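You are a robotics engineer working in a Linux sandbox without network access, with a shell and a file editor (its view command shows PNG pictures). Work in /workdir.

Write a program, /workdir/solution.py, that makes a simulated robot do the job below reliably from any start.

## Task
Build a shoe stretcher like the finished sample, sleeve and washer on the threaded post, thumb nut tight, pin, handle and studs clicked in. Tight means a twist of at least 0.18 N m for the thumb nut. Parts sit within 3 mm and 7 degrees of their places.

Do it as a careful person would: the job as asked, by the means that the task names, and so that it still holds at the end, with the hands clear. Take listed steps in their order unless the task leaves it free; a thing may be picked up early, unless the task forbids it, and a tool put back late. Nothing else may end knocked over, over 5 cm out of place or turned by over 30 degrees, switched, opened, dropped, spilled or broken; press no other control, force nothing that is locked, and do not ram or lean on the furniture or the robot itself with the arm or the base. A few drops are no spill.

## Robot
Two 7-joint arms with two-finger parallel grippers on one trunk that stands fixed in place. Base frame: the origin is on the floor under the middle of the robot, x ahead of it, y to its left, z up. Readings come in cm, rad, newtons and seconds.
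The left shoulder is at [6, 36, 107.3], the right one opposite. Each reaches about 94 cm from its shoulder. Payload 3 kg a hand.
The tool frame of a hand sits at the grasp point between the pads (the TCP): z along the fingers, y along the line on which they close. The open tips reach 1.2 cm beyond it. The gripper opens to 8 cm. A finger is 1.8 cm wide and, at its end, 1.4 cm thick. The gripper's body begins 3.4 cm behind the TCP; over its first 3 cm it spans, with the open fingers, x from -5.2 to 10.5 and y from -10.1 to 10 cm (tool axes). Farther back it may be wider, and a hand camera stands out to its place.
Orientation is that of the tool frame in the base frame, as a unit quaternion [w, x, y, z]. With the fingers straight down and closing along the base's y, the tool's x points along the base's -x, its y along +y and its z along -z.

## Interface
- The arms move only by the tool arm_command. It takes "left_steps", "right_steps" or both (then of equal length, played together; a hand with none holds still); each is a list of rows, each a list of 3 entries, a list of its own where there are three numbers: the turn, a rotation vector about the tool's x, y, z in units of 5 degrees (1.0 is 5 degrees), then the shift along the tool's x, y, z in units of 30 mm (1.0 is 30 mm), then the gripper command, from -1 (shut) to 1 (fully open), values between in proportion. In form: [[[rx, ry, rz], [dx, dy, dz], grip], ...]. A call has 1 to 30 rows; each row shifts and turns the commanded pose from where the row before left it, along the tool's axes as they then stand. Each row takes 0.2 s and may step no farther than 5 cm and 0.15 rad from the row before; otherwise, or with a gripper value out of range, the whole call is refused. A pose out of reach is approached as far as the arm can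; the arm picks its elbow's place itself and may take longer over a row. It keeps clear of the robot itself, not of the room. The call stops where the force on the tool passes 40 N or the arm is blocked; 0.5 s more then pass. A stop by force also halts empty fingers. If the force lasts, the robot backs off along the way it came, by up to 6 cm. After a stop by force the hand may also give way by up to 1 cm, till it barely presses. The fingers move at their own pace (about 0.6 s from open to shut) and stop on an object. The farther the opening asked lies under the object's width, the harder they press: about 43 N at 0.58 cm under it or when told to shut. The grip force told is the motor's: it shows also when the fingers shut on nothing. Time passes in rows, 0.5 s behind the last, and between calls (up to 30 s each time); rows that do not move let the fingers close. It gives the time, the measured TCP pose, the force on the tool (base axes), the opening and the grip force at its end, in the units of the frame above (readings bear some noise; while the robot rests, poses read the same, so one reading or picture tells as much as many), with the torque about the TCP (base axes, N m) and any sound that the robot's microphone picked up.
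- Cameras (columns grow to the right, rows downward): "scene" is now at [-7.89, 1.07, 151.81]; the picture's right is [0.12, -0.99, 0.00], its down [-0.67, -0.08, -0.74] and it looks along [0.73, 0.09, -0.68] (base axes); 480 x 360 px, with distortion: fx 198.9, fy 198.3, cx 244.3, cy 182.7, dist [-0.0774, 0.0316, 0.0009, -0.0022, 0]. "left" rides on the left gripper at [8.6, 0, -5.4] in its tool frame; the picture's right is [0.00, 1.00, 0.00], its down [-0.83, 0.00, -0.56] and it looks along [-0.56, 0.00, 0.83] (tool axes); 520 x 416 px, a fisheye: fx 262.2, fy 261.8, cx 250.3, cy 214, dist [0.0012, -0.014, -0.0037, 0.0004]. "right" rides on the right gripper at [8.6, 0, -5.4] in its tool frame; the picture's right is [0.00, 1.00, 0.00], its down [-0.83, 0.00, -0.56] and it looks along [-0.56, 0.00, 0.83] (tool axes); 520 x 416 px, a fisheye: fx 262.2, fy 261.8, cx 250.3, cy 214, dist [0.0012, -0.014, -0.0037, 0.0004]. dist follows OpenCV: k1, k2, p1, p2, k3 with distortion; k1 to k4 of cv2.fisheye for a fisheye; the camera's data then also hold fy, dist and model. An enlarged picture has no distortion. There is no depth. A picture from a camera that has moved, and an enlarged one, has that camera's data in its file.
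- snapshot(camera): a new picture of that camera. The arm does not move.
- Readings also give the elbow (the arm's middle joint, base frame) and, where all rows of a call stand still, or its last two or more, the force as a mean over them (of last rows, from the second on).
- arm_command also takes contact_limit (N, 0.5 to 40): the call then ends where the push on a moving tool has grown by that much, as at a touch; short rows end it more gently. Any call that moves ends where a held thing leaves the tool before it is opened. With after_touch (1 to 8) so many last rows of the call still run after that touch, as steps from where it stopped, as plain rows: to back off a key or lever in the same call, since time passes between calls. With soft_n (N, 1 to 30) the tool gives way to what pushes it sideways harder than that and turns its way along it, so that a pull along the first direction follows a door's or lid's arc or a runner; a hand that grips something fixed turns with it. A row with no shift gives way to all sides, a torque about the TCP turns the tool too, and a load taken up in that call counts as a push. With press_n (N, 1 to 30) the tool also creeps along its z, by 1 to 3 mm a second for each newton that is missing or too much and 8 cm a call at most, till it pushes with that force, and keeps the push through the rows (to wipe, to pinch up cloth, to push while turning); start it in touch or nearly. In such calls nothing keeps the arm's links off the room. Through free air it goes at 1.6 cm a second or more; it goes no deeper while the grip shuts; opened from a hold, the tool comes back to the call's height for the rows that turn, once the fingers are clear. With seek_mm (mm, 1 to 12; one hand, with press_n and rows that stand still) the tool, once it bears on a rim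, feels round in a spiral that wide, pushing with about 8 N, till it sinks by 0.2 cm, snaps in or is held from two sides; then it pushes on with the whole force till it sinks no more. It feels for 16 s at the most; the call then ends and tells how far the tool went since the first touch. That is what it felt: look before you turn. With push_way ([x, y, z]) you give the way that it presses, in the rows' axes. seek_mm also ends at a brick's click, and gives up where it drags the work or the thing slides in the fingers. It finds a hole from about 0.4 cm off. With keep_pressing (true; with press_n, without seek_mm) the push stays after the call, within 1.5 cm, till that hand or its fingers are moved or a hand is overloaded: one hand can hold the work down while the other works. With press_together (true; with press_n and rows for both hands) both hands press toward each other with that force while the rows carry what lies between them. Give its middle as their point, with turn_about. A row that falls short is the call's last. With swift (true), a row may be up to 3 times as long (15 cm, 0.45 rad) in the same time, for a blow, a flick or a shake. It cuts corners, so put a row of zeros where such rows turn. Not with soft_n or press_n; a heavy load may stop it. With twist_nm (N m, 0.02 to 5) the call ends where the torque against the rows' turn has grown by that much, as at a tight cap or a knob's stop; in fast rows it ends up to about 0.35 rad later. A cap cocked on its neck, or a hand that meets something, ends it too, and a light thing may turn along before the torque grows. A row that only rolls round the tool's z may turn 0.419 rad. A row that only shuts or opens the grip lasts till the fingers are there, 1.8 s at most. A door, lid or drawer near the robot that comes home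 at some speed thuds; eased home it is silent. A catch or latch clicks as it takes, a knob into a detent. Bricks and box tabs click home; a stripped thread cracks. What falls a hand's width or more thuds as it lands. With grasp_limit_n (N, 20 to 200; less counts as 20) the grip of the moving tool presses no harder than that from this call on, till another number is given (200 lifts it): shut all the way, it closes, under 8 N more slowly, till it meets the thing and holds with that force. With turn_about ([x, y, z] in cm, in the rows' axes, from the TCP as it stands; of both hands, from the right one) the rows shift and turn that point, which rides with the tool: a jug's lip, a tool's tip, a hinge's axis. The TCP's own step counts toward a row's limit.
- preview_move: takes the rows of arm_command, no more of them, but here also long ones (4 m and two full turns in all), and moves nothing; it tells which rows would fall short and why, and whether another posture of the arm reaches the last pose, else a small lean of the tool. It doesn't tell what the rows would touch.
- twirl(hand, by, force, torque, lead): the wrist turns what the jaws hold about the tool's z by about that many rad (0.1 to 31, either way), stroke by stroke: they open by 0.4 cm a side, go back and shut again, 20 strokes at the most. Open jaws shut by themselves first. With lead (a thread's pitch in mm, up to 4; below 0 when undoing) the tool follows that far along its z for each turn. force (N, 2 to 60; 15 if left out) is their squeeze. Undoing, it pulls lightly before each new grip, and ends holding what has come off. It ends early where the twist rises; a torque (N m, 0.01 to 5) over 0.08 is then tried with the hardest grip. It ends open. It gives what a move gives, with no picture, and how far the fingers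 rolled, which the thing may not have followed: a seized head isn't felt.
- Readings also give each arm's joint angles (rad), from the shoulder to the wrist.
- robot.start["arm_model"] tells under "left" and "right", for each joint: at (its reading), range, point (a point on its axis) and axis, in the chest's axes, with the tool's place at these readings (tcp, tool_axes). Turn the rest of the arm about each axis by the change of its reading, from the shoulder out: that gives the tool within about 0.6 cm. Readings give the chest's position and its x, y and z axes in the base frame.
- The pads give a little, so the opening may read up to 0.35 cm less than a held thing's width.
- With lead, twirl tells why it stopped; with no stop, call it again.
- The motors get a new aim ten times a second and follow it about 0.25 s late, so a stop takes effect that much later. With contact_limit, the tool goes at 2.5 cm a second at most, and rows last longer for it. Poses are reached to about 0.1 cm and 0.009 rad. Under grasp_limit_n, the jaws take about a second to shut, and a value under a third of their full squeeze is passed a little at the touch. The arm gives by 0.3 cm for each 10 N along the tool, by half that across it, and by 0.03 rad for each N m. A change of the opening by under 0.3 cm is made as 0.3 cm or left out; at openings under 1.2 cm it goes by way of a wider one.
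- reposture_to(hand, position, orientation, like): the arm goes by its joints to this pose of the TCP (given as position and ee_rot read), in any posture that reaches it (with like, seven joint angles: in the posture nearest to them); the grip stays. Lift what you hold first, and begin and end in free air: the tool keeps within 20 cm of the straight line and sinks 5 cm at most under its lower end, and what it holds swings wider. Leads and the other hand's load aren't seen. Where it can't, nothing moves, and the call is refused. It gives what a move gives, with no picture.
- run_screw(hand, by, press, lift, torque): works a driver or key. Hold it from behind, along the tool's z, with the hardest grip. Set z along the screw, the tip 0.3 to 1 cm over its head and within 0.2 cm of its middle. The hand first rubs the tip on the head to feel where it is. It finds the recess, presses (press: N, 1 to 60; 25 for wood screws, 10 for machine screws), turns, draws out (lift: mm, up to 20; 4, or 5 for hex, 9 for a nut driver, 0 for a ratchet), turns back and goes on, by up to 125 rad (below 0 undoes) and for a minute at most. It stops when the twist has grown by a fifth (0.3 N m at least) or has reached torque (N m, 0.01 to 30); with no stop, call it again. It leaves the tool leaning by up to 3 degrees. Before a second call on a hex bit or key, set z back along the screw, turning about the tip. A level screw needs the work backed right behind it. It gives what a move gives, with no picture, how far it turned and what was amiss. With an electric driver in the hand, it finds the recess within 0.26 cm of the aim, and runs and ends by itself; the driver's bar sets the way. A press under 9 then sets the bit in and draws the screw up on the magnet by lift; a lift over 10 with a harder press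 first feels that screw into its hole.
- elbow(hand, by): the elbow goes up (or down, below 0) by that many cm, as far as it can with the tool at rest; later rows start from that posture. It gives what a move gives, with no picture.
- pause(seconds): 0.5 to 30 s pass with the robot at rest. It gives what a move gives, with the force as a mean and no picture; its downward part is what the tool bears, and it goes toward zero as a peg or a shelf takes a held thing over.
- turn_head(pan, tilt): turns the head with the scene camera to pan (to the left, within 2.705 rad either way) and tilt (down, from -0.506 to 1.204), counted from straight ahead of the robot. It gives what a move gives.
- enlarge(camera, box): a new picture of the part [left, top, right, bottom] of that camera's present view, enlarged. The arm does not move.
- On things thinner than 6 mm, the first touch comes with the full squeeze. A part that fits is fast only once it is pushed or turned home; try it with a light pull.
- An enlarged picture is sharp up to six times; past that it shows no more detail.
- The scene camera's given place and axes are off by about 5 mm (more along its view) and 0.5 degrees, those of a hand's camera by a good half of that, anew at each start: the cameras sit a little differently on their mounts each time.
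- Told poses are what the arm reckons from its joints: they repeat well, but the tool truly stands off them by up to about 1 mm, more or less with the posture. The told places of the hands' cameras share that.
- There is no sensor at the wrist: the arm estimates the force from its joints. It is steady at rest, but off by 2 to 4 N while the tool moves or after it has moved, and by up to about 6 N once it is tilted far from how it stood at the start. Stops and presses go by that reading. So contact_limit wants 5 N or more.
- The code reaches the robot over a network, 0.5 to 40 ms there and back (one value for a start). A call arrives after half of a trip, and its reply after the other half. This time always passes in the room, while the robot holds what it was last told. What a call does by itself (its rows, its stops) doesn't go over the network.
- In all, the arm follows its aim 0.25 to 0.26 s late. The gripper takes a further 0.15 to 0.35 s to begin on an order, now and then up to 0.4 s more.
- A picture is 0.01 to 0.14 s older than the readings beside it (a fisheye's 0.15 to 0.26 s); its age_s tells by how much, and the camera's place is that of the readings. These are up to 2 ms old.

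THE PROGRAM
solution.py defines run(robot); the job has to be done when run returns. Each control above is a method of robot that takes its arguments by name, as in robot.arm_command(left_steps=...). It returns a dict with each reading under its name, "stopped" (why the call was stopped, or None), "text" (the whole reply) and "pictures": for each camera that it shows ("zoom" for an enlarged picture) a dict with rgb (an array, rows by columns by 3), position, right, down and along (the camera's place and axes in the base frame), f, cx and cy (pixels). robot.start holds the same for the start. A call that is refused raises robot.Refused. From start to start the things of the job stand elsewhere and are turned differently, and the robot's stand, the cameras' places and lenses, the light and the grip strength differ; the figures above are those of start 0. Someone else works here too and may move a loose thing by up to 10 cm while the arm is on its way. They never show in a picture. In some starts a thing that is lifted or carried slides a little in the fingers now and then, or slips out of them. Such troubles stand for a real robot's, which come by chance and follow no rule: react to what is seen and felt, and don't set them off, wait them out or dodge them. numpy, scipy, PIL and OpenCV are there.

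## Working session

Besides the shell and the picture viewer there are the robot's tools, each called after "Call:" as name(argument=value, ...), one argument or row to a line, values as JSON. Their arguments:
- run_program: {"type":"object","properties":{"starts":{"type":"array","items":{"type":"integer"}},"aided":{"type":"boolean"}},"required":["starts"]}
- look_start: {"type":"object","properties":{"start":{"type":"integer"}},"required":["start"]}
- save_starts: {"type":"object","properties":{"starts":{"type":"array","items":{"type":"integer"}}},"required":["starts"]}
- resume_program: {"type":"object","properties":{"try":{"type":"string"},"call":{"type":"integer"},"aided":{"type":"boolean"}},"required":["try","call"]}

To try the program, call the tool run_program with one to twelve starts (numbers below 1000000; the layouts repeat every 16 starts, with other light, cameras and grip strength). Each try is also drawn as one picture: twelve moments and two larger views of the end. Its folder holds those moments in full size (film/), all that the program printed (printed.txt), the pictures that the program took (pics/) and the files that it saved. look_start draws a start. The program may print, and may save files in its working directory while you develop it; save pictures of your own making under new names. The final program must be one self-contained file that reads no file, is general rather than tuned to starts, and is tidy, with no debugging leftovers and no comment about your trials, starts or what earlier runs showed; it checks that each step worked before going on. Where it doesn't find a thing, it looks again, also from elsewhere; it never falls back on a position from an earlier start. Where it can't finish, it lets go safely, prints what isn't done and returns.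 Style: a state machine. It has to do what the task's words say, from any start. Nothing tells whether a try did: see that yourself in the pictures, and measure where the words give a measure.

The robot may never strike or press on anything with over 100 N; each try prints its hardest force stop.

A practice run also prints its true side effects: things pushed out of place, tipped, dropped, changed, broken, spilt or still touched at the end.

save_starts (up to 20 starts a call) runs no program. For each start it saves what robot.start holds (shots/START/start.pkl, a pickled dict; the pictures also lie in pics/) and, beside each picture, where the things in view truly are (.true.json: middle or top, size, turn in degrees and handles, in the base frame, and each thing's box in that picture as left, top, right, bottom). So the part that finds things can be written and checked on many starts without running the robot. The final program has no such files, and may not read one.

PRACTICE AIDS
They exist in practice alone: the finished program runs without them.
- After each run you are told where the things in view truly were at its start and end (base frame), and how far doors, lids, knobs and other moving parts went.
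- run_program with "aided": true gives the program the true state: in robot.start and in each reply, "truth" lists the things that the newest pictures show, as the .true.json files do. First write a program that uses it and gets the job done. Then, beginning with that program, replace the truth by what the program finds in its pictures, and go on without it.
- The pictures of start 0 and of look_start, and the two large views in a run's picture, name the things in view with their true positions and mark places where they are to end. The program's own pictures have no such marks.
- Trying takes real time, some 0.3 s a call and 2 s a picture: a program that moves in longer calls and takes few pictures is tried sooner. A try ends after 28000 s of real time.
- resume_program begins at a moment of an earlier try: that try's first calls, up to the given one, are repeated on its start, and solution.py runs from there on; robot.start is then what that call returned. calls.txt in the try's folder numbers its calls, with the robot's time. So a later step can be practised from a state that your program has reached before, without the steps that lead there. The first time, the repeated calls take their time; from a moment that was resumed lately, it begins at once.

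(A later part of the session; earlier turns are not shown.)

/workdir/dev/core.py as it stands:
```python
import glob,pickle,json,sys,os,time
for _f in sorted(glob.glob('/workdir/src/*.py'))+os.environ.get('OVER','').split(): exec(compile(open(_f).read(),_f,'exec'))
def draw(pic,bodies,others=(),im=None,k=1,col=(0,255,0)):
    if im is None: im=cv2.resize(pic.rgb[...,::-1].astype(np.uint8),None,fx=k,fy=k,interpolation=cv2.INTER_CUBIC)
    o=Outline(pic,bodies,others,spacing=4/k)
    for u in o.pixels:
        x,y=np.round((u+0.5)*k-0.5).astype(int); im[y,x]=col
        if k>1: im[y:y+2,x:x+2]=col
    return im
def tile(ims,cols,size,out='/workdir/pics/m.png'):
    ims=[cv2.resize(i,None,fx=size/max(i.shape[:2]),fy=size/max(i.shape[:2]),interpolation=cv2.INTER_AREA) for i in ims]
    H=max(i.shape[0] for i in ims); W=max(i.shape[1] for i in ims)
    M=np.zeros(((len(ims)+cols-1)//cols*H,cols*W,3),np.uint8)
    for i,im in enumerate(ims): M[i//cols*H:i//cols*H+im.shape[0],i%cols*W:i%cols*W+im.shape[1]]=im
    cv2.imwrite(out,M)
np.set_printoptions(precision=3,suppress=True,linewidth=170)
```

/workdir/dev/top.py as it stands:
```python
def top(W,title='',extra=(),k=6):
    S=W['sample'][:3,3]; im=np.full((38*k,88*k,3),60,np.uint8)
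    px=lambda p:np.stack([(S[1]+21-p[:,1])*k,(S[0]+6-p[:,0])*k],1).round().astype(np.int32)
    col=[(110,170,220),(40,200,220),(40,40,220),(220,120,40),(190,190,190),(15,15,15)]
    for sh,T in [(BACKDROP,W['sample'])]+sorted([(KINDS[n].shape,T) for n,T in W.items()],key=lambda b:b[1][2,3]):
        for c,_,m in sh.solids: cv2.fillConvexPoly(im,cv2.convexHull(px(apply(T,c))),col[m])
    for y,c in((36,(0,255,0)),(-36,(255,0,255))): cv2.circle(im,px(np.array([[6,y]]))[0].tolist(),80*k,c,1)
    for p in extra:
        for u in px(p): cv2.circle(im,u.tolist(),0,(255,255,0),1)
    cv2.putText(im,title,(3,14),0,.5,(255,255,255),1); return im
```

```bash
cd /workdir && cat src/25_parts.py src/50_bench.py
```

```text
# ---------------------------------------------------------------- parts

TABLE = 76.0
TILTS, STEEP = (0, 15, -15, -23, 30, -30, 45), (0, -30, 45)
PAD_MIDDLE, PAD_HALF = 0.33, 0.88
AROUND = np.array([turn(Z * k * np.pi / 6) for k in range(12)])

# The tool's pose in a part's axes, the width between the pads, how much the grasp
# is disliked, and whether the fingertips have to feel for what the part lies on.
Grasp = namedtuple("Grasp", "tool width cost shallow")


def grasps(width, xy, floor, yaws, tilts=TILTS, rest=SAME, cost=0.0):
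    """Grasps from above on a part at rest, with the fingertips down to the height floor."""
    result = []
    for yaw, tilt in itertools.product(np.radians(yaws), np.radians(tilts)):
        height = floor + PAD_HALF * (np.cos(tilt) + abs(np.sin(tilt)))
        tool = flat(*xy, height, yaw) @ DOWN @ turn(Y * tilt) @ pose(-Z * PAD_MIDDLE)
        result.append(Grasp(inverse(rest) @ tool, width, cost, 0 < floor < 0.1))
    return tuple(result)


@dataclass(eq=False)
class Kind:
    """What is known beforehand about a thing."""

    shape: Shape
    turns: int = 1                     # it is the same so many times in a turn about its z
    smooth: bool = False               # such a turn cannot be seen at all
    rests: tuple = (SAME,)             # how it may lie on the table
    perches: tuple = ()                # how it may lie on other things
    drops: tuple = ()                  # how it may be let go askew, and how it then lies
    twin: np.ndarray = None            # another way up in which it looks much the same
    spare: bool = True                 # it may be laid aside to make room
    grasps: tuple = ()
    seat: tuple = None                 # its place in the frame's axes
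    way: tuple = (0, 0, 1)             # from where it comes to its seat
    entry: float = 0.0                 # how far from its seat it meets the frame
    loose: float = 0.0                 # how far from its seat it may be let go
    fastening: str = None

    @property
    def alike(self):
        return AROUND[::12 // self.turns]

    @property
    def landings(self):
        return [(rest, rest) for rest in self.rests] + list(self.drops)

    @property
    def lies(self):
        return self.rests + self.perches

    def before_seat(self, distance):
        return pose(self.seat + np.multiply(self.way, distance))

    def way_left(self, T):
        return (T[:3, 3] - self.seat) @ self.way

    def leeway(self, T, shift, spin, axes=SAME):
        """The freedom of a fit near the pose T, without the turn that cannot be seen."""
        basis = freedom(shift, spin, axes)
        basis[3:] -= self.smooth * np.outer(T[:3, 2], T[:3, 2]) @ basis[3:]
        return basis

    def resting_leeway(self, T, shift, rise):
        spin = min(75 * shift / self.shape.radius, 10)
        if T[2, 2] > 0.9995:
            return self.leeway(T, (shift, shift, rise), (0.25, 0.25, spin))
        return self.leeway(T, (shift, shift, max(rise, 0.12)), (4, 4, spin))


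def lying(name, tip, spin=0.0, axis=Y):
    """A thing on the table, spun about its own z and then tipped, both by some degrees."""
    T = turn(axis * np.radians(tip)) @ turn(Z * np.radians(spin))
    return raised(T, -apply(T, SHAPES[name].corners)[:, 2].min())


def toe_kind(name, side):
    """A toe that has fallen over is righted by way of standing it on its rear end."""
    def across(skew):
        return side * skew - 90, side * skew + 90

    on_inside, on_top, on_end = lying(name, -side * 90, -side * 3.93), lying(name, 180), lying(name, 90, axis=X)
    on_flank, on_shoulder = (lying(name, side * tip, -side * 3.5) for tip in (100, 122))
    return Kind(SHAPES[name], rests=(SAME, on_inside, on_top, on_flank, on_shoulder), drops=((on_end, on_end),),
                grasps=grasps(2.9, (side * 2.05, 2.9), 1.2, across(4))
                + grasps(2.1, (side * 1.95, -1.8), 1.7, across(2), (0,), cost=1.5)
                + grasps(2.1, (side * 1.95, -1.95), 1.7, across(2), (15, -15), cost=3.0)
                + grasps(2.8, (-side * 1.4, 2.6), 0.3, across(0), STEEP, on_inside)
                + grasps(2.8, (side * 1.4, 2.6), 0.9, across(0), STEEP, lying(name, side * 90, -side * 3.5))
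                + grasps(2.9, (-side * 2.05, 2.9), 1.0, across(-4), STEEP, on_top),
                seat=(0, 0, PLATE_TOP), entry=DOWEL_TOP - PLATE_TOP, loose=0.25)


def peg_kind(name, width, floor, head, tips, others, **more):
    """A round part that is taken by its head, upright or tipped by one of the angles."""
    rests = tuple(lying(name, tip) for tip in tips)
    holds = grasps(width, (0, 0), floor, (0,))
    for rest in rests[tips[0] == 0:]:
        holds += grasps(width, apply(rest, Z * head)[:2], 0.12, (0, 180), (0, -15, -27, 30, 45), rest, 1.0)
    return Kind(SHAPES[name], 12, True, rests, grasps=holds + others, **more)


def by_the_ends(name):
    """Grasps on a round part that lies on its side, close along something."""
    shape = SHAPES[name]
    return sum((grasps(shape.high[2] - shape.low[2], (shape.middle[2], y), 0.12, (90, -90), (0,), lying(name, 90))
                for y in (-0.45, 0.45)), ())


def nut_kind():
    """A nut that lies upside down is righted by way of standing it on its rim."""
    on_rim, on_top = lying("nut", 90, 15), lying("nut", 180, 15)
    return Kind(SHAPES["nut"], 12, rests=(SAME, on_top, lying("nut", 37.5, 15), on_rim),
                drops=((lying("nut", 15, 15), lying("nut", 0, 15)), (lying("nut", 105, 15), on_rim)),
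                grasps=grasps(2.7, (0, 0), 0.4, (15,), (0,)) + grasps(2.7, (0, 0), 0.2, (15,), TILTS[1:])
                + grasps(2.7, (0.95, 0), 0.2, (0, 180), STEEP, on_rim, 1.0)
                + grasps(2.7, (0, 0), 0.12, (0,), STEEP, on_top), twin=lying("nut", 180),
                seat=(0, 0, 3.7), entry=POST_TOP - 3.7, loose=0.75, fastening="thread")


def heel_kind():
    holds = grasps(4.6, (0, 0.6), 1.3, (90, -90)) + grasps(5.0, (0, 0), 2.4, (0, 180), cost=1.0)
    rests = [SAME, lying("heel", 180)]
    for width, y, yaws, axis in ((4.6, 0.2, (90, -90), X), (5.0, 0, (0, 180), Y)):
        holds += grasps(width, (0, y), 1.1, yaws, (-35, 55), cost=2.0)
        holds += grasps(width, (0, y), 1.1, yaws, (0, -35, 55), rests[1], 2.0)
        for tip in (90, -90):
            rests.append(lying("heel", tip, axis=axis))
            holds += grasps(width, 2 * rests[-1][:2, 2], 1.5, yaws, (0,), rests[-1])
    return Kind(SHAPES["heel"], rests=tuple(rests), grasps=holds,
                seat=(0, PIN_Y, 0), way=(0, -1, 0), entry=PIN_Y + 2.5 - RAIL_TIP_Y)


def handle_kind():
    def resting(height, dip, lean=0.0):
        return pose(Z * height) @ turn(Y * np.radians(lean)) @ turn(X * np.radians(90 - dip))

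    level, propped = resting(0.8, 3), resting(2.5, 33)
    leaning = [resting(height, dip, side * lean) for side in (-1, 1)
               for height, dip, lean in ((1.5, 14, 13), (2.3, 33, 26))]
    holds = grasps(1.6, (0, 0), -0.7, (0,)) + grasps(6.4, (0, 0), 0.2, (90, -90), (0, -22, 30), level)
    for x in (-1.9, 1.9):
        holds += grasps(1.6, (x, 0), 0.2, (0, 180), (0, -22, 30), level)
        holds += grasps(1.6, (1.55 * x, 0), 0.3, (0, 180), (0, -22, 30), level, cost=1.5)
        holds += grasps(1.6, (x, 0), 1.9, (0, 180), (0, -25, 25), propped)
    return Kind(SHAPES["handle"], 2, rests=(level,), perches=(propped, *leaning), grasps=holds,
                drops=((propped, level),), seat=(0, HANDLE_Y, RAIL_TOP + 3.0),
                entry=1.2, loose=0.3, fastening="click")


def stud_kind(side):
    return peg_kind("stud", 1.8, 0.13, 1.1, (90, 51, 124, 180), by_the_ends("stud"), spare=False,
                    drops=((lying("stud", 106), lying("stud", 90)),),
                    seat=(side * STUD_X, STUD_Y, 3.1), entry=0.9, loose=0.5, fastening="click")


# The parts in the order in which they go on the frame.
PARTS = {
    "sleeve": peg_kind("sleeve", 1.4, 1.5, 2.2, (0, 90), by_the_ends("sleeve"),
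                       seat=(0, 0, PLATE_TOP), entry=POST_TOP - PLATE_TOP, loose=2.2),
    "right toe": toe_kind("right toe", 1),
    "left toe": toe_kind("left toe", -1),
    "bridge": Kind(SHAPES["bridge"], 2, perches=(pose(Z * 1.2),),
                   grasps=grasps(5.4, (0, 0), -0.2, (90,), TILTS[:-1])
                   + grasps(1.8, (0, 0), 0.06, (0,), (0,), cost=1.5)
                   + grasps(5.4, (0, 0), 0.06, (90,), (0,), cost=2.0),
                   seat=(0, 0, 3.1), entry=POST_TOP - 3.1, loose=0.4),
    "washer": Kind(SHAPES["washer"], 12, True, perches=(pose(Z * 2.2),),
                   grasps=grasps(1.8, (0, 0), -0.25, (0,), TILTS[:-1])
                   + grasps(1.8, (0, 0), 0.05, (0,), (0,), cost=2.0),
                   seat=(0, 0, 3.45), entry=POST_TOP - 3.45, loose=0.85),
    "nut": nut_kind(),
    "heel": heel_kind(),
    "pin": peg_kind("pin", 1.7, 0.15, 0.7, (78, 91), grasps(0.58, (-1.6, 0), 0.1, (0, 180), (0,), lying("pin", 84)),
                    spare=False, seat=(0, PIN_Y, 4.0), entry=2.8, loose=1.2, fastening="click"),
    "handle": handle_kind(),
    "right stud": stud_kind(1),
    "left stud": stud_kind(-1),
}


def assembly(before=None):
    """The frame with the parts that come before the named one, or with all."""
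    names = itertools.takewhile(lambda name: name != before, PARTS)
    return [(SHAPES["frame"], SAME)] + [(PARTS[name].shape, pose(PARTS[name].seat)) for name in names]


def joined(bodies):
    """Several bodies as one thing."""
    return Kind(Shape([(apply(T, corners), material) for shape, T in bodies
                       for corners, _, material in shape.solids]))


@functools.lru_cache(maxsize=None)
def stage(before=None):
    return joined(assembly(before))


FIXED = {
    "sample": stage(),
    "peg block": Kind(SHAPES["peg block"]),
    "rest block": Kind(SHAPES["rest block"], 2),
}
KINDS = {
    **FIXED,
    "frame": Kind(SHAPES["frame"], grasps=grasps(1.4, (0, -5.2), 0.7, (90, -90))
                  + grasps(1.4, (0, -7.7), 0.7, (90, -90), cost=1.0)
                  + grasps(0.6, (0, 0), 2.9, (0, 20, -20, 160, 180, 200), cost=2.0)),
    **PARTS,
}

# How one hand may hold the rail while the other turns the nut, and the room that that one sweeps.
RAIL_HOLDS = grasps(1.4, (0, -17.0), 0.7, (90,), (-10, -20, -30)) + grasps(1.4, (0, -17.0), 0.7, (-90,), (45,))
HAND_ROOM = Shape([(lathe([(11.5, 0), (11.5, 3)]), BLACK)])
TURNING_ROOM = Shape([(lathe([(4.8, 4.0), (10.5, 8.8), (10.5, 35)]), BLACK)])

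# Where things are kept while they wait: on what, and at which pose in its axes.
STUD_HOLES = [("peg block", pose((x, 0, 2.2))) for x in (-6.8, -11.5)]
HOMES = {
    "washer": [("peg block", pose((11.2, 0, 2.9)))],
    "pin": [("peg block", pose((-2.0, 0, 2.8)))],
    "handle": [("peg block", pose((4.5, 0, 5.2)) @ T) for T in AROUND[:6]],
    "right stud": STUD_HOLES,
    "left stud": STUD_HOLES[::-1],
    "rest block": [("bridge", pose(-Z * 1.2))],
}


@functools.lru_cache(maxsize=None)
def stocked_block(*names):
    return joined([(SHAPES["peg block"], SAME)] + [(PARTS[name].shape, HOMES[name][0][1]) for name in names])


# What stands in line with the sample and behind it, in its axes: its sign, the
# stacks of shoe boxes, and the things on the desk. Then the corners of the table before it.
BACKDROP = Shape([(box((-1.1, 3.1), (-31.6, -22.4), (0, 3.6)), BLACK),
                  (box((-1.0, 30), (-110, -34), (0, 27.5)), BLACK),
                  (box((6, 30), (-34, 16), (0, 6)), BLACK)])
TABLE_FRONT = (-28.3, -110.0), (-2.4, 14.6)

# The room that the work takes on the table, in the frame's axes, and points all over it.
WORK_ROOM = Shape([(box((-5.5, 5.5), (-24.5, 10.5), (0, 3)), BLACK)])
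WORK_ZONE = np.vstack([box(np.linspace(-3.6, 3.6, 7), np.linspace(-2, 10, 11), [0.9]),
                       box(np.linspace(-3.2, 3.2, 6), np.linspace(-24, -3, 19), [0.9])])


# ---------------------------------------------------------------- the bench


class Bench:
    """Where things are, as last seen."""

    def __init__(self):
        self.lying = {}      # poses in the base frame
        self.fitted = {}     # poses in the frame's axes
        self.extent = None   # the corners of an area that is known to be table

    def place_of(self, name):
        if name in self.fitted:
            return self.lying["frame"] @ self.fitted[name]
        return self.lying[name]

    def group(self, name):
        """A thing with all that goes along with it, in its own axes."""
        along = self.fitted.items() if name == "frame" else ()
        return [(KINDS[name].shape, SAME)] + [(KINDS[part].shape, T) for part, T in along]

    def look_of(self, name):
        """The kind that a thing now looks like."""
        if name == "frame":
            return stage(next((part for part in PARTS if part not in self.fitted), None))
        if name == "peg block":
            return stocked_block(*(part for part in ("washer", "pin", "right stud", "left stud")
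                                   if part not in self.fitted))
        return KINDS[name]

    def bodies(self, *but):
        """Shapes and poses of everything but the named things."""
        names = [name for name in self.lying if name not in but]
        if "frame" in names:
            names += [name for name in self.fitted if name not in but]
        bodies = [(KINDS[name].shape, self.place_of(name)) for name in names]
        if "sample" in names and "backdrop" not in but:
            bodies.append((BACKDROP, self.lying["sample"]))
        return bodies

    def vacant(self, points):
        """Which points lie over the table in front of the sample, and in no known thing."""
        free = ~touches(points, self.bodies(), 0.1)
        if "sample" in self.lying:
            free &= in_box(apply(inverse(self.lying["sample"]), points)[:, :2], *TABLE_FRONT)
        return free

    def fit(self, name, T):
        self.lying.pop(name, None)
        self.fitted[name] = T

    def unfit(self, name, T):
        self.fitted.pop(name, None)
        self.lying[name] = T

    def measure_extent(self):
        """The table reaches at least as far as the things on it, in the sample's axes."""
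        bodies = placed(inverse(self.lying["sample"]), self.bodies("backdrop"))
        corners = np.vstack([apply(T, shape.corners)[:, :2] for shape, T in bodies])
        self.extent = corners.min(0), np.array([0.0, corners[:, 1].max()])

    def record(self, name, seen, expected):
        """Notes a pose; a thing that rests just as expected keeps that height and tilt."""
        level = pose((*seen[:2, 3], expected[2, 3]),
                     (turn(Z * yaw_of(seen @ inverse(expected))) @ expected)[:3, :3])
        rise, tilt = apart(level, seen)
        self.lying[name] = level if rise < 0.4 and tilt < 0.04 else seen


def shown(picture, points, others):
    """The share of the points that a picture shows."""
    inside = picture.holds(picture.project(points))
    return (inside & ~hidden(points, picture.camera[:3, 3], picture.hand + picture.load + others)).mean()


class Search:
    """Looks for things on the table from where the hands' cameras are now."""

    ORDER = ("sample", "peg block", "frame", "right toe", "left toe", "heel", "bridge",
             "rest block", "right stud", "left stud", "handle", "nut", "sleeve", "pin", "washer")
    FAINT = ("sample", "peg block", "frame", "pin")  # many of their edges hardly show

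    def __init__(self, bench, arms):
        self.bench, self.arms = bench, arms
        self.wholes = [arm.snapshot() for arm in arms]
        self.zooms = []

    def overview(self):
        return Overview(self.wholes)

    def pictures_of(self, points):
        """Enlarged pictures of the points from the cameras that see them well."""
        worth = [shown(whole, points, self.bench.bodies()) * whole.scale(points.mean(0))
                 for whole in self.wholes]
        for arm, whole, value in zip(self.arms, self.wholes, worth):
            if value > max(0.85 * max(worth), 0.5):
                inside = points[whole.holds(whole.project(points))]
                size = max(np.ptp(points, axis=0).max(), 4)
                taken = [zoom for owner, zoom in self.zooms
                         if owner is arm and zoom.holds(zoom.project(inside)).mean() > 0.97
                         and zoom.scale(points[0]) * size > 90]
                if not taken:
                    taken = [arm.zoom(inside)]
                    self.zooms.append((arm, taken[0]))
                yield taken[0]

    def examine(self, name, guess, perched):
        """Fits a thing near a guess; gives its pose and how surely it is there."""
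        kind, look, others = KINDS[name], self.bench.look_of(name).shape, self.bench.bodies()
        sights = [(picture, [(look, SAME)], picture.hand + picture.load + others)
                  for picture in self.pictures_of(apply(guess, look.points[::7]))]
        leeways = [kind.resting_leeway(guess, 0.4, 0.05)]
        if perched:
            leeways = [kind.leeway(guess, 0.45, (12, 12, 8)), kind.leeway(guess, 0.25, (7, 7, 3))]
        for leeway in leeways:
            fit = Fit(sights, guess, apply(guess, kind.shape.middle), leeway)
            guess = fit.pose
        upper = apply(fit.pose, kind.shape.points[kind.shape.points[:, 2] >= 0])
        possible = touches(upper, others, -0.3).mean() < 0.05 and upper[:, 2].min() > TABLE - 0.6
        return fit.pose, possible * fit.support * min(1.0, 0.5 + 1.5 * fit.seen)

    def guesses(self, name, last, perched):
        """Where a thing may be: where it last was, where it is kept, where its colours show."""
        if last is not None:
            yield 1.0, last
        for holder, T in HOMES.get(name, ()):
            if holder in self.bench.lying:
                home = self.bench.lying[holder] @ T
                top = apply(home, [Z * (KINDS[name].shape.high[2] - 0.2)])
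                if home[2, 3] > TABLE - 0.5 and not touches(top, self.bench.bodies(holder), 0).any():
                    yield 1.0, home
        lifts = (0, 0.8, 2.0, 3.0) if perched else (0,)
        yield from self.overview.candidates(self.bench.look_of(name), self.bench, lifts)

    def find(self, name, bar, last=None, perched=False):
        """Puts a thing on the bench if it is seen more surely than the bar. A perched
        thing may lie on others or lean on them."""
        best, allowance = None, 0.08 * (name in self.FAINT)
        for rating, guess in self.guesses(name, last, perched):
            if 0.75 + 0.25 * rating > bar:
                seen, merit = self.examine(name, guess, perched)
                certainty = 0.75 * merit + 0.25 * rating + allowance
                if self.bench.extent and certainty < 0.8: note("    tried", name, "%.2f %.2f" % (rating, merit), seen[:3, 3], seen[2, :3], perched)  #DEV
                if certainty > bar:
                    best, bar = (seen, guess), certainty
                    if rating == 1.0 and bar > 0.8:
                        break
        if best is not None:
            note("  found", name, "%.2f" % bar, best[0][:3, 3], round(np.degrees(yaw_of(best[0]))), "up", best[0][2, :3], perched)  #DEV
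            self.bench.record(name, *best)
        return best is not None

    def renew(self, needed):
        """Looks for everything anew, the plainest first; names the needed things that are missing."""
        bench = self.bench
        last, bench.lying = bench.lying, {}
        names = [name for name in self.ORDER if name not in bench.fitted]
        for bar, perched in ((0.76, False), (0.74, True), (0.68, False)):
            for name in names:
                if name not in bench.lying and (not perched or name in PARTS and name in needed):
                    self.find(name, bar, last.get(name), perched)
        missing = [name for name in names if name not in bench.lying]
        bench.lying.update({name: last[name] for name in missing if name in last})
        return [name for name in missing if name in needed]
```

```bash
cd /workdir && cat src/40_arm.py src/38_clearance.py; cat dev/ed.py; cat dev/o_drop.py dev/o_B.py
```

```text
# ---------------------------------------------------------------- arms

CAMERA_MOUNT = pose((8.62, 0, -5.4), [[0, -0.82652, -0.5629], [1, 0, 0], [0, -0.5629, 0.82652]])
WIDEST = 8.0
TOUCH = 8.0
CLEAR = TABLE + 6.8

FINGER = Shape([(box((-0.97, 0.97), (-0.1, 1.5), (-0.6, 1.25)), BLACK),
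                (np.vstack([box((-1, 1), (0.75, 1.6), (-0.45,)),
                            box((-1.2, 1.2), (1.1, 2.8), (-3.4, -2.0))]), BLACK)])
PALM = Shape([(box((-2.1, 2.1), (-10, 10), (-9, -3.3)), BLACK)])
FINGER_EDGES = np.array([
    [(0.869, 1.428, 1.071), (0.866, 1.443, -0.45)], [(0.868, 0.946, 1.031), (0.886, 0.941, -0.542)],
    [(0.886, 0.941, -0.542), (0.891, 0.1, -0.511)], [(0.871, 1.523, -0.469), (0.941, 1.95, -1.209)],
    [(0.89, 0.803, -0.555), (-0.902, 0.8, -0.558)], [(-0.902, 0.8, -0.558), (-1.008, 1.535, -1.842)],
    [(-0.902, 0.8, -0.558), (-0.81, 0.04, -0.533)], [(0.723, 0.908, 1.138), (0.662, 0.061, 1.167)]])


class Setback(Exception):
    """A step did not go as expected."""


@dataclass
class Hold:
    """A thing in the fingers: its bodies, its pose in the tool's axes, the fingers' gap."""

    group: list
    pose: np.ndarray
    gap: float


class Arm:
    """One arm with its gripper and camera. It keeps the robot's latest readings."""

    def __init__(self, robot, side, readings):
        self.robot, self.side, self.readings = robot, side, readings
        self.chain = Chain(readings["arm_model"][side],
                           pose(readings["chest position"], np.transpose(readings["chest axes"])))
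        self.parking = pose((36, 60 if side == "left" else -60, 104)) @ DOWN
        self.mount, self.calibrated = CAMERA_MOUNT, False
        self.opening, self.hold, self.heard, self.still = WIDEST, None, "", True

    @property
    def pose(self):
        w, x, y, z = self.readings[self.side + "_ee_rot"]
        return pose(self.readings[self.side + "_position"],
                    Rotation.from_quat([x, y, z, w]).as_matrix())

    @property
    def gap(self):
        return self.readings[self.side + "_finger_gap"]

    @property
    def joints(self):
        return np.array(self.readings[self.side + "_joint angles"])

    @property
    def force(self):
        return np.array(self.readings[self.side + "_wrist_force"])

    @property
    def torque(self):
        return np.array(self.readings[self.side + "_wrist_torque"])

    def call(self, control, **arguments):
        """Runs a control; tells why it stopped short, or None."""
        try:
            reply = getattr(self.robot, control)(**arguments)
        except self.robot.Refused as refusal:
            raise Setback(f"the robot refused a move: {refusal}") from refusal
        self.readings.update(reply)
        self.still = control == "pause"
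        self.heard += "".join(line for line in reply["text"].splitlines() if line.startswith("heard"))
        if self.hold and self.gap < 0.5 * self.hold.gap:
            self.hold = None
            raise Setback("the part left the fingers")
        return reply["stopped"]

    def rows(self, targets, step, spin):
        """Rows that lead through the target poses in straight lines."""
        rows, here = [], self.pose
        grip = float(np.clip(2 * self.opening / WIDEST - 1, -1, 1))
        for target in targets:
            distance, angle = apart(here, target)
            count = int(np.ceil(max(distance / step, angle / spin, 0.5)))
            for left in range(count, 0, -1):
                there = blend(here, target, 1 / left)
                change = inverse(here) @ there
                rows.append([(np.degrees(rotvec(change)) / 5).tolist(),
                             (change[:3, 3] / 3).tolist(), grip])
                here = there
        return rows

    def move(self, *targets, step=2.0, spin=0.14, **options):
        """Goes through the poses; tells why it stopped short, or None."""
        rows = self.rows(targets, step, spin)
        for first in range(0, len(rows), 30):
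            steps = {self.side + "_steps": rows[first:first + 30]}
            if stopped := self.call("arm_command", **steps, **options):
                return stopped
        return None

    def feel(self, target, step=0.15, limit=TOUCH):
        """Goes gently toward a pose; tells whether a touch ended the way."""
        return bool(self.move(target, step=step, contact_limit=limit))

    def settle(self, target, tolerance=0.04):
        """Corrects the pose till it is reached closely."""
        for _ in range(4):
            distance, angle = apart(self.pose, target)
            if (distance < tolerance and angle < 0.01) or self.feel(target, 0.4):
                return

    def bear_down(self, force, *targets, **options):
        """Presses straight down while it goes through the poses."""
        return self.move(*targets, press_n=force, push_way=(-self.pose[2, :3]).tolist(), **options)

    def let_up(self):
        """Takes a press back, by as much as the arm has given."""
        self.move(raised(self.pose, 0.03 * max(self.force[2], 0.0)), step=0.3)

    def grip(self, opening):
        """Sets the fingers; a stop by force halts them, so they are then told again."""
        self.opening = min(opening, WIDEST)
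        if self.move(self.pose):
            self.move(self.pose)

    def tip_points(self):
        """Points on the fingers and on what they hold, in the tool's axes."""
        load = placed(self.hold.pose, self.hold.group) if self.hold else []
        return np.vstack([*finger_points([max(self.gap, self.opening)])]
                         + [apply(T, shape.points[::4]) for shape, T in load])

    def lifted(self, T, level):
        """The pose, raised till all of the hand and its load is above a level."""
        lowest = apply(T, np.vstack([self.tip_points(), HAND_POINTS]))[:, 2].min()
        return raised(T, max(level - lowest, 0.0))

    def route(self, goal, posture, bodies):
        """A low, free path to above the goal, with the hand turning as the joints allow."""
        start = self.pose
        count = max(apart(start, goal)[0] / 1.5, np.abs(posture - self.joints).max() / 0.07, 2)
        shares = np.linspace(0, 1, 2 * int(count / 2) + 1)[:, None]
        line = self.chain.forward(self.joints + shares * (posture - self.joints))[0]
        line[:, :3, 3] = start[:3, 3] + shares * (goal - start)[:3, 3]
        line[[0, -1]] = start, goal
        tips = self.tip_points()
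        lowest = spread(line, np.vstack([tips, HAND_POINTS]))[..., 2].min(1)
        for bow, level in itertools.product((0, 6, 12, 20), (1.5, 3.5, 5.0, 6.8, 9.0, 13.0)):
            path = line.copy()
            path[:, 0, 3] -= bow * np.sin(np.pi * shares[:, 0])
            path[:, 2, 3] += np.maximum(TABLE + level - lowest, 0)
            if not (clashes(spread(path[1:-1], tips), bodies, 0.9).any()
                    or clashes(spread(path[1:-1], HAND_POINTS), bodies, 0.9).any()):
                return path[::2]
        raise Setback("there is no free way for the hand")

    def travel(self, goal, bodies):
        """Rises, crosses over the bodies and comes down to a pose in free air."""
        (posture,), (ease,) = self.chain.solve([goal])
        if ease < 0:
            raise Setback("the place is out of reach")
        path = self.route(goal, posture, bodies)
        if apart(self.pose, path[0])[0] > 0.3:
            self.move(path[0])
        stopped = self.move(*path[1:], step=4.5, spin=0.149)
        if not stopped and apart(self.pose, path[-1])[1] > 0.1:
            self.move(self.lifted(self.pose, CLEAR + 8))
            high = self.lifted(goal, CLEAR + 8)
            x, y, z, w = Rotation.from_matrix(high[:3, :3]).as_quat().tolist()
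            self.call("reposture_to", hand=self.side, position=high[:3, 3].tolist(),
                      orientation=[w, x, y, z], like=posture.tolist())
        for _ in range(2):
            if not stopped and apart(self.pose, goal)[0] > 0.25:
                low = self.lifted(goal, CLEAR - 0.5)[2, 3] > goal[2, 3]
                stopped = self.feel(goal, 0.5, 2 * TOUCH) if low else self.move(goal)
        if stopped or apart(self.pose, goal)[0] > 0.6:
            raise Setback(f"the {self.side} hand did not get where it should")

    def hand_bodies(self, T):
        """What of the hand may be in its camera's way."""
        return [(PALM, T)] + [(FINGER, T @ turn(Z * a) @ pose(Y * self.gap / 2)) for a in (0, np.pi)]

    def aim(self, picture, T):
        """Tells a picture where the tool is, and with it the camera, the hand and its load."""
        picture.tool, picture.camera, picture.hand = T, T @ self.mount, self.hand_bodies(T)
        picture.load = placed(T @ self.hold.pose, self.hold.group) if self.hold else []
        return picture

    def picture(self, control, **arguments):
        """Takes a picture; it is older than the readings, so the arm has to be at rest."""
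        if not self.still:
            self.call("pause", seconds=0.5)
        pictures = getattr(self.robot, control)(camera=self.side, **arguments)["pictures"]
        picture = Picture(pictures["zoom" if control == "enlarge" else self.side])
        return self.aim(picture, pose(self.pose[:3, 3], (picture.camera @ inverse(CAMERA_MOUNT))[:3, :3]))

    def snapshot(self):
        return self.picture("snapshot")

    def lens(self):
        return self.snapshot()

    def zoom(self, points, margin=12):
        """An enlarged picture that holds the points."""
        size = self.lens.size - 1
        pixels = np.clip(self.aim(self.lens, self.pose).project(points), (50, 0), size - (70, 0))
        side = np.clip(np.ptp(pixels, axis=0).max() + 2 * margin, 80, 300)
        corner = np.clip((pixels.min(0) + pixels.max(0) - side) / 2, 0, size - side)
        return self.picture("enlarge", box=[int(v) for v in (*corner, *(corner + side))])

    def calibrate(self):
        """Finds how the camera sits on its mount from its view of the fingers."""
        sights = []
        for opening, groups in ((1.6, ([-1, 1],)), (WIDEST, ([-1], [1]))):
            self.grip(opening)
            for sides in groups:
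                lines = np.vstack([(FINGER_EDGES + Y * self.gap / 2) * (1, s, 1) for s in sides])
                picture = self.zoom(apply(self.pose, lines.reshape(-1, 3)), margin=22)
                picture.camera = CAMERA_MOUNT
                fingers = Shape([], [(line, unit(X - Z), BLACK) for line in lines])
                sights.append((picture, [(fingers, SAME)], []))
        fit = Fit(sights, SAME, CAMERA_MOUNT[:3, 3], freedom(0.25, 0.2), discord=0.0)
        if fit.support > 0.65:
            self.mount, self.calibrated = inverse(fit.pose) @ CAMERA_MOUNT, True
        note("calibrate", self.side, round(fit.support, 2), self.mount[:3, 3])  #DEV


# ---------------------------------------------------------------- clearance


def skin(xs, ys, zs, spacing=1.1):
    """Points all over the faces of a box."""
    points = box(*(np.linspace(*span, int(np.ceil(np.ptp(span) / spacing)) + 1)
                   for span in (xs, ys, zs)))
    return points[~in_box(points, points.min(0), points.max(0))]


# In the tool's axes: the gripper's body, its plug, the camera, the wrist.
HAND_POINTS = np.vstack([
    skin((-2.1, 2.1), (-10, 10), (-10, -3.7)), skin((-5.2, -3), (-1.6, 1.6), (-10, -4.5)),
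    skin((3.2, 9.8), (-2.5, 2.5), (-10, -5.15)), skin((10.7, 11.6), (-2.5, 2.5), (-10, -7.5)),
    lathe([(6.9, -11.6), (6.9, -13.8)] + [(4.7, z) for z in range(-27, -14, 3)], sides=32)])


def finger_points(openings, room=0.0, stroke=0.0):
    """Points on both fingers for each of the openings, with some room round them
    and with what the pads sweep as the opening narrows by the stroke."""
    pad = skin((-0.88 - room, 0.88 + room), (-stroke / 2, 1.45 + room), (-0.55, 1.18), 0.45)
    shank = skin((-1.05 - room, 1.05 + room), (0.8, 1.55 + room), (-3.4, -0.55), 0.55)
    shank[:, 1] += np.interp(shank[:, 2], (-2, -0.55), (1.25, 0))
    finger = np.vstack([pad, shank]) + np.multiply.outer(openings, Y / 2)[:, None]
    return np.hstack([finger, finger * (1, -1, 1)])


def touches(points, bodies, margin):
    """Which of the points lie within the margin of one of the bodies."""
    result = np.zeros(len(points), bool)
    for shape, T in bodies:
        result |= shape.probe(apply(inverse(T), points), margin) >= 0
    return result


def clashes(clouds, bodies, margin):
    """Which of the clouds of points come within the margin of the table or of a body."""
    low, high = clouds.min(1) - margin, clouds.max(1) + margin
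    result = low[:, 2] < TABLE
    for shape, T in bodies:
        corners = apply(T, shape.corners)
        near = np.flatnonzero(~result & (low < corners.max(0)).all(1) & (high > corners.min(0)).all(1))
        rows, columns = np.nonzero(clouds[near, :, 2] < corners[:, 2].max() + margin)
        result[near[rows[touches(clouds[near[rows], columns], [(shape, T)], margin)]]] = True
    return result


def fingers_clash(tools, openings, bodies, margin=0.0, **extent):
    """Where the fingers have no room; their tips may just rest on something."""
    return clashes(spread(tools, finger_points(openings, **extent)) + Z * 0.08, bodies, margin)

import re
P={k:'/workdir/src/'+v for k,v in dict(G='10_geometry.py',SH='20_shapes.py',PT='25_parts.py',V='30_vision.py',S='32_search.py',CH='35_chain.py',C='38_clearance.py',A='40_arm.py',B='50_bench.py',PL='60_planner.py',J='80_job.py').items()}
globals().update(P)
def sub(f,a,b):
    s=open(f).read(); assert s.count(a)==1,(f,s.count(a),a); open(f,'w').write(s.replace(a,b))
def fn(f,name,new):
    """replace a whole def (method or function); new='' deletes"""
    s=open(f).read(); ms=list(re.finditer(r'^( *)def %s\('%name,s,re.M)); assert len(ms)==1,(name,len(ms)); m=ms[0]
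    e=re.compile(r'\n\n+(?= {0,%d}\S)|\n*\Z'%len(m[1])).search(s,m.end())
    open(f,'w').write(s[:m.start()]+new.strip('\n')+s[e.start():] if new else s[:m.start()]+s[e.end():])

_RNG=[None]; _LEFT=dict(_DROPS)
class _D(dict):
    def __missing__(s,k): return KINDS[k]
PARTS=_D({k:v for k,v in PARTS.items() if k not in _SKIP})
_rows=Arm.rows; _present=Job.present; _ARMED=[0]
def present(s):
    if _RNG[0] is None: _RNG[0]=np.random.default_rng(int(s.arm.robot.start['pictures']['left']['rgb'].sum()))
    _ARMED[0]=_LEFT.get(s.move.name,0)>0; _LEFT[s.move.name]=_LEFT.get(s.move.name,0)-1
    if _ARMED[0]: s.attempts=0
    return _present(s)
Job.present=present
def rows(s,targets,step,spin):
    r=_rows(s,targets,step,spin)
    if _ARMED[0] and s.hold and step==4.5:
        _ARMED[0]=0; r=r[:20]; i=int(_RNG[0].integers(0,max(len(r)-3,1))); r+=[[[0,0,0],[0,0,0],-1.] for _ in range(10)]
        for x in r[i:i+4]: x[2]=min((s.gap+.8)/4-1,1)
        note('DROP at row',i,'of',len(r)-10)
    return r
Arm.rows=rows
ATTEMPTS=9

_SKIP=('sleeve','bridge','washer','nut'); _DROPS={'heel':1,'pin':1,'handle':1,'right stud':1,'left stud':1}
```

```bash
cd /workdir && sed -n 75,169p src/20_shapes.py; cat dev/rests.py | head -40
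```

```text
        for corners, planes, material in self.solids if len(near) else ():
            close = near[in_box(points[near], corners.min(0) - margin, corners.max(0) + margin)]
            found[close[(points[close] @ planes[:, :3].T + planes[:, 3]).max(1) < margin]] = material
        return found


# The frame's own axes: the origin on the table under the post, y toward the toe.
PLATE_TOP, RAIL_TOP, POST_TOP, DOWEL_TOP = 0.3, 1.8, 4.83, 3.73
DOWEL_X, STUD_X, STUD_Y = 1.9, 1.7, 4.2
PIN_Y, HANDLE_Y, RAIL_TIP_Y = -12.5, -17.6, -18.9


def frame_shape():
    sheet = (PLATE_TOP - 0.04, PLATE_TOP - 0.01)
    solids = [box((-2.49, 2.49), (-2.99, 4.98), sheet),
              box((-1.1, 1.1), (-8.47, -2.99), sheet),
              box((-0.69, 0.69), (-3.98, -2.62), (sheet[1], 1.26)),
              np.vstack([box((-0.69, 0.69), (-18.44, -2.62), (1.26, RAIL_TOP)),
                         box((-0.4, 0.4), (RAIL_TIP_Y,), (1.4, 1.66))]),
              box((-1.08, 1.08), (-9.94, -9.51), (0.96, 2.18)),
              lathe([(0.29, sheet[1]), (0.29, POST_TOP - 0.16), (0.205, POST_TOP)], sides=16)]
    for side in (-1, 1):
        for x, y, top in ((DOWEL_X, 0, DOWEL_TOP), (STUD_X, STUD_Y, 1.21)):
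            solids.append(lathe([(0.3, sheet[1]), (0.3, top - 0.22), (0.183, top)], side * x, y, 16))
    return Shape([(corners, STEEL) for corners in solids],
                 [(circle(0.373, RAIL_TOP, 0, y), Z, STEEL) for y in (PIN_Y, HANDLE_Y)])


def bores(radius, height, places, material):
    """The rims at both ends of upright holes."""
    return [(circle(radius, z, x, y), normal, material)
            for x, y in places for z, normal in ((height, Z), (0, -Z))]


def ring_shape(radius, height, bore, material):
    return Shape([(lathe([(radius, 0), (radius, height)]), material)],
                 bores(bore, height, [(0, 0)], material))


def toe_shape(side):
    sections = []
    for y, outer in zip((-1.8, -0.3, 0.6, 1.5, 2.4, 3.4, 4.4, 5.4, 6.0, 7.3, 8.6, 9.98),
                        (2.99, 3.0, 3.23, 3.42, 3.53, 3.47, 3.27, 3.01, 2.77, 2.1, 1.37, 0.62)):
        inner = np.interp(y, (-1.8, 9.98), (0.93, 0.12))
        top = np.interp(y, (6.0, 9.98), (2.8, 0.84))
        sections.append([(side * (inner + (outer - inner) * out), y, top * up) for out, up in (
            (0, 0), (0, 1), (1.008, 0), (1.0, 0.42), (0.951, 0.7), (0.77, 1))])
    sections = np.array(sections)
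    return Shape([(piece.reshape(-1, 3), WOOD) for piece in (sections[:2], sections[1:])],
                 bores(0.351, 2.8, [(side * DOWEL_X, 0), (side * STUD_X, STUD_Y)], WOOD))


def heel_shape():
    corners = [(side * half * narrowing, y, z) for side in (-1, 1)
               for y, half in ((-2.5, 1.23), (-2, 1.71), (-1.3, 2.08), (-0.4, 2.295), (2.5, 2.3))
               for z, narrowing in ((0, 1), (2.0, 1), (3.03, 0.963), (4.0, 0.752))]
    mouths = [(np.array([(-0.776, y, 1.2), (0.776, y, 1.2), (0.776, y, 1.89), (-0.776, y, 1.89)]),
               Y * np.sign(y), WOOD) for y in (-2.5, 2.5)]
    return Shape([(np.array(corners), WOOD)], [(circle(0.358, 4.0), Z, WOOD)] + mouths)


def shank(top, length):
    return lathe([(0.29, top), (0.29, top - length + 0.19), (0.175, top - length)], sides=16)


def handle_shape():
    bar = lathe([(0.6, -3.2), (0.802, -2.89), (0.802, 2.89), (0.6, 3.2)])[:, [2, 0, 1]]
    return Shape([(bar, WOOD), (lathe([(0.396, -2.39), (0.396, 0)], sides=16), STEEL),
                  (lathe([(0.646, -3.0), (0.646, -2.6), (0.396, -2.39)], sides=16), STEEL),
                  (shank(-3.0, 1.2), STEEL)])


SHAPES = {
    "frame": frame_shape(),
    "sleeve": ring_shape(0.704, 2.7, 0.344, BRASS),
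    "left toe": toe_shape(-1),
    "right toe": toe_shape(1),
    "bridge": Shape([(box((-2.69, 2.69), (-0.89, 0.89), (0, 0.35)), BLUE)],
                    bores(0.382, 0.35, [(-DOWEL_X, 0), (0, 0), (DOWEL_X, 0)], BLUE)),
    "washer": ring_shape(0.9, 0.25, 0.35, STEEL),
    "nut": Shape([(lathe([(1.4, 0.5), (1.4, 1.4)], sides=12), BRASS),
                  (lathe([(0.7, 0), (0.7, 0.5)]), BRASS)], bores(0.328, 1.4, [(0, 0)], BRASS)),
    "heel": heel_shape(),
    "pin": Shape([(lathe([(0.845, 0), (0.845, 1.03), (0.805, 1.14), (0.7, 1.2)]), BLACK),
                  (shank(0, 2.8), STEEL)]),
    "handle": handle_shape(),
    "stud": Shape([(lathe([(0.897, 0), (0.897, 0.7), (0.66, 1.055), (0.36, 1.185)]), RED),
                   (shank(0, 0.9), RED)]),
    "peg block": Shape([(box((-13.45, 13.45), (-1.79, 1.79), (0, 2.2)), WOOD),
                        (box((10.55, 11.75), (-1.79, 1.79), (2.2, 2.9)), WOOD)],
                       [(circle(0.37, 2.2, x), Z, WOOD) for x in (4.5, -2.0, -6.8, -11.5)]),
    "rest block": Shape([(box((-1.49, 1.49), (-1.99, 1.99), (0, 1.2)), WOOD)]),
}


exec(open('/workdir/dev/core.py').read())
r=np.random.default_rng(0); dens={WOOD:.7,BRASS:8.4,RED:1.2,BLUE:7.8,STEEL:7.8,BLACK:2.5}
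for n in('sleeve','right toe','bridge','nut','heel','pin','handle','stud'):
    sh=SHAPES[n]; p=r.uniform(sh.low,sh.high,(200000,3)); m=sh.probe(p,0); w=np.array([dens.get(k,0) for k in m]); c=(p*w[:,None]).sum(0)/w.sum(); V=np.vstack([s[0] for s in sh.solids])-c
    u=unit(r.normal(size=(1500,3))); h=lambda u:(-(u@V.T)).max(-1)
    for s in np.geomspace(.12,.003,160):
        v=unit(u[:,None]+s*unit(r.normal(size=(len(u),8,3)))); v[:,0]=u; u=v[np.arange(len(u)),h(v).argmin(1)]
    if n in('sleeve','nut','pin','stud'): u=np.stack([-np.hypot(u[:,0],u[:,1]),0*u[:,0],u[:,2]],1)
    out=[]
    while len(u):
        k=((u@u.T)>.985).sum(1).argmax(); near=u@u[k]>.985; a=unit(np.median(u[near],0)); out.append('%s h%.2f %d%%'%(a.round(2),h(a),near.sum()/15)); u=u[~near]
    print(n,c.round(2),'; '.join(out[:11]))
```

```bash
cd /workdir && cat dev/mock.py; cat dev/mocks.sh; python3 dev/brief.py 028_start13 | cut -c1-1500
```

```text
"""Kinematic mock: perfect sight, no physics. mock.py [-v] layouts (>=16: jittered)"""
exec(open('/workdir/dev/core.py').read())
V='-v' in sys.argv; OUT=[]
np.set_printoptions(precision=1)
ST=['']
def note(*a):
    if a[0]=='==': ST[0]=a[1]
    if V and not str(a[0]).startswith(('==','  ','CHECK')): print(*a)
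    if a[0]=='plan': OUT.append('%s:%s%d%s%.0s'%(a[1].replace('right ','R').replace('left ','L')[:5],a[2][0].upper(),a[4],'' if a[7] is None else '>%.0f,%.0f'%tuple(a[7][:2]),a[5][5:]))
    if a[0]=='SETBACK': OUT.append('!!'+str(a[1]))
    if str(a[0]).startswith('site here'): OUT.append(a[0])
def show(*a): pass
exec(open('/workdir/dev/worlds.py').read()); exec(open('/workdir/dev/top.py').read())
ODD='-d' in sys.argv; ODDS=[(n,i) for n,K in PARTS.items() for i,T in enumerate(K.rests) if (n,i)!=('left stud',2)]
class Robot:
    odd=''
    class Refused(Exception): pass
    def __init__(s,k):
        s.start=pickle.load(open('/workdir/shots/%d/start.pkl'%(k%16),'rb')); s.W=world(k) if k<16 else None if ODD else jitter(k); s.t=0; s.bad=set()
    def spoil(s,k):
        r=np.random.default_rng(k); n,i=ODDS[k%len(ODDS)]; s.W=W=world(k%16); j=s.job; b,p=j.bench,j.planner; s.odd='%s:%d'%(n,i)
        b.lying=dict(W); b.measure_extent(); st=pickle.load(open('/tmp/st%d_%s.pkl'%(k%16,n),'rb')); b.lying,b.fitted,p.site,j.todo=st; W.update(b.lying); W.update({m:b.place_of(m) for m in b.fitted}); goal=apply(b.lying['frame'],PARTS[n].seat)[:2]
        while 1:
            T=flat(*(W[n][:2,3]+r.random()*(goal-W[n][:2,3])+r.normal(0,3,2)),76,r.uniform(-3.2,3.2) if KINDS[n].turns>2 else yaw_of(W[n])*r.random()+r.normal(0,.4))@KINDS[n].rests[i]; q=apply(T,KINDS[n].shape.points)
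            if p.on_table(q[None])[0] and not touches(q,b.bodies(n),.1).any(): W[n]=b.lying[n]=T; break
        j.todo=j.todo[:1]; j.begin=j.survey
    def arm_command(s,**k):
        j=s.job; a=j.arms[0] if 'left_steps' in k else j.arms[1]; T=a.pose; q=a.joints; rows=k[a.side+'_steps']; path=[]
        for r,d,g in rows:
            assert np.linalg.norm(d)*3<5 and np.radians(np.linalg.norm(r)*5)<(.419 if np.abs(r[:2]+d).max()<1e-6 else .15),(r,d)
            T=T@pose(np.array(d)*3)@turn(np.radians(r)*5); path.append(T)
        path=np.array(path)
        for P in path[::-1][::4][::-1]:
            (q,),(e,)=a.chain.solve([P],[q])
            if e<0:
                s.bad.add('reach %s %s %s'%(a.side[0],j.move and j.move.name,ST[0]))
                if V: print('reach',ST[0],P[:3,3],P[:3,2],q)
        if V and len(path)>8: print('   ',ST[0],a.side,T[:3,3],T[:3,2],q)
        oth=[(KINDS[n].shape,P) for n,P in s.W.items() if not(j.move and n==j.move.name)]+[(BACKDROP,s.W['sample'])]
        if clashes(spread(path,HAND_POINTS),oth,.2).any(): s.bad.add('HAND %s %s %s'%(j.move and j.move.name,ST[0],[n for n,P in s.W.items() if clashes(spread(path,HAND_POINTS),[(KINDS[n].shape,P)],.2).any()]))
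        if a.gap!=1.4 and fingers_clash(path,np.full(len(path),a.gap),oth,margin=-.1).any(): s.bad.add('FINGER %s %s %s'%(j.move and j.move.name,ST[0],[n for n,P in s.W.items() if n!=j.move.name and fingers_clash(path,np.full(len(path),a.gap),[(KINDS[n].shape,P)],margin=-.1).any()]))
        s.t+=.5+.2*len(rows); x,y,z,w=Rotation.from_matrix(T[:3,:3]).as_quat(); gap=(g+1)*4 if g>-1 else 1.4 if a is j.helper else j.move.grasp.width
        if a.hold: s.W[j.move.name]=T@a.hold.pose
        return {a.side+'_position':T[:3,3],a.side+'_ee_rot':[w,x,y,z],a.side+'_joint angles':q,a.side+'_finger_gap':gap,'stopped':None,'text':'heard: snap' if 'press_n' in k else ''}
Arm.calibrate=lambda s:None
Arm.snapshot=lambda s:Picture(s.robot.start['pictures'][s.side])
Arm.zoom=lambda s,*a,**k:None
Search.__init__=lambda s,b,a:s.__dict__.update(bench=b,W=a[0].robot.W)
def _find(s,n,bar,last=None,p=0): s.bench.lying[n]=s.W[n]; return True
Search.find=_find
def _loc(s,n,e,p,u=None):
    s.arm.robot.W[n]=e
    if n in s.bench.fitted: s.bench.fit(n,inverse(s.frame)@e)
    return e
Job.locate=_loc; Job.look_in_hand=lambda s,d:None
Job.locate_frame=lambda s,p,v:setattr(s,'frame',s.bench.lying['frame'])
def tighten(s): s.nut_tight=True; s.free_helper(); return s.release
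Job.tighten=tighten
class Fit:
    def __init__(s,*a): s.support=s.seen=0; s.pose=SAME; s.sights=[]
class _P: hand=[]
Arm.zoom=lambda s,*a,**k:_P
ATTEMPTS=9
_drag=Job.drag
def drag(s): r=_drag(s); s.arm.robot.W[s.move.name]=s.move.goal[0]; return r
Job.drag=drag
_fetch=Job.fetch
def fetch(s):
    if k<16 and not ODD and s.move.goal is None and s.move.name in s.bench.lying: pickle.dump((s.bench.lying,s.bench.fitted,s.planner.site,s.todo),open('/tmp/st%d_%s.pkl'%(k,s.move.name),'wb'))
    return _fetch(s)
Job.fetch=fetch
def recover(s):
    pickle.dump((s.bench.lying,s.bench.fitted,s.bench.extent,s.planner.site,s.todo),open('/tmp/stuck%d.pkl'%k,'wb')); return None
Job.recover=recover
import io
for k in [int(a) for a in sys.argv[1:] if a[0]!='-']:
    R=Robot(k); R.job=Job(R); ODD and R.spoil(k); OUT.clear(); t=time.time()
    with contextlib.redirect_stdout(sys.stdout if V else io.StringIO()): R.job.run()
    o=[x for i,x in enumerate(OUT) if x not in OUT[:i]]
    if '-q' in sys.argv: o=[x for x in o if '>' in x or '!' in x or 'site' in x]
    print(k,R.odd,'TODO %s'%R.job.todo[:1] if R.job.todo else 'ok','%.0fs cpu %.0f'%(R.t,time.time()-t),R.bad or '',' '.join(o),flush=True)
#!/bin/bash
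# mocks.sh from to
export OMP_NUM_THREADS=1 OPENBLAS_NUM_THREADS=1
python3 /workdir/dev/mock.py -q $3 $(seq $1 2 $2) > /tmp/m1 2>&1 & python3 /workdir/dev/mock.py -q $3 $(seq $(($1+1)) 2 $2) > /tmp/m2 2>&1; wait; cat /tmp/m1 /tmp/m2 | sort -n | sed "s/'reach right handle'//; s/'reach right right stud'//; s/{, }//; s/site here //g"
--- 028_start13

42 26s right toe L0:0 s.97 h.93 f.92 h.93 D0.04 f.89 s.98 => 0.03/0.2
72 80s left toe L14:0 s.90 h.87 f.91 h.93 D-0.02 f.89 s.92 => 0.00/1.0
97 108s handle R13:0>65,-20 s.94 h.91 h.87 s.93
121 145s heel R0:0 s.90 h.90 !!the part left the fingers@133
158 178s heel R55:0>73,-31 s.99 h.99 h.98 s.99
183 219s heel R55:0>73,-31 s.96 h.98 h.99 s.99
203 242s heel R55:0>73,-31 s.96 h.99 h.97 s.99
226 268s heel R55:0>73,-31 s.96 h.98 h.98 s.99
246 291s heel R55:0>73,-31 s.96 h.98 h.98 s.99
269 316s heel R55:0>73,-31 s.96 h.99 W h.77! s.99
291 341s heel R55:0>73,-31 s.96 h.99 h.98 s.99
314 367s heel R55:0>73,-31 s.96 h.98 h.00 s.99 | 396s real 611 s, cpu 46 s
```

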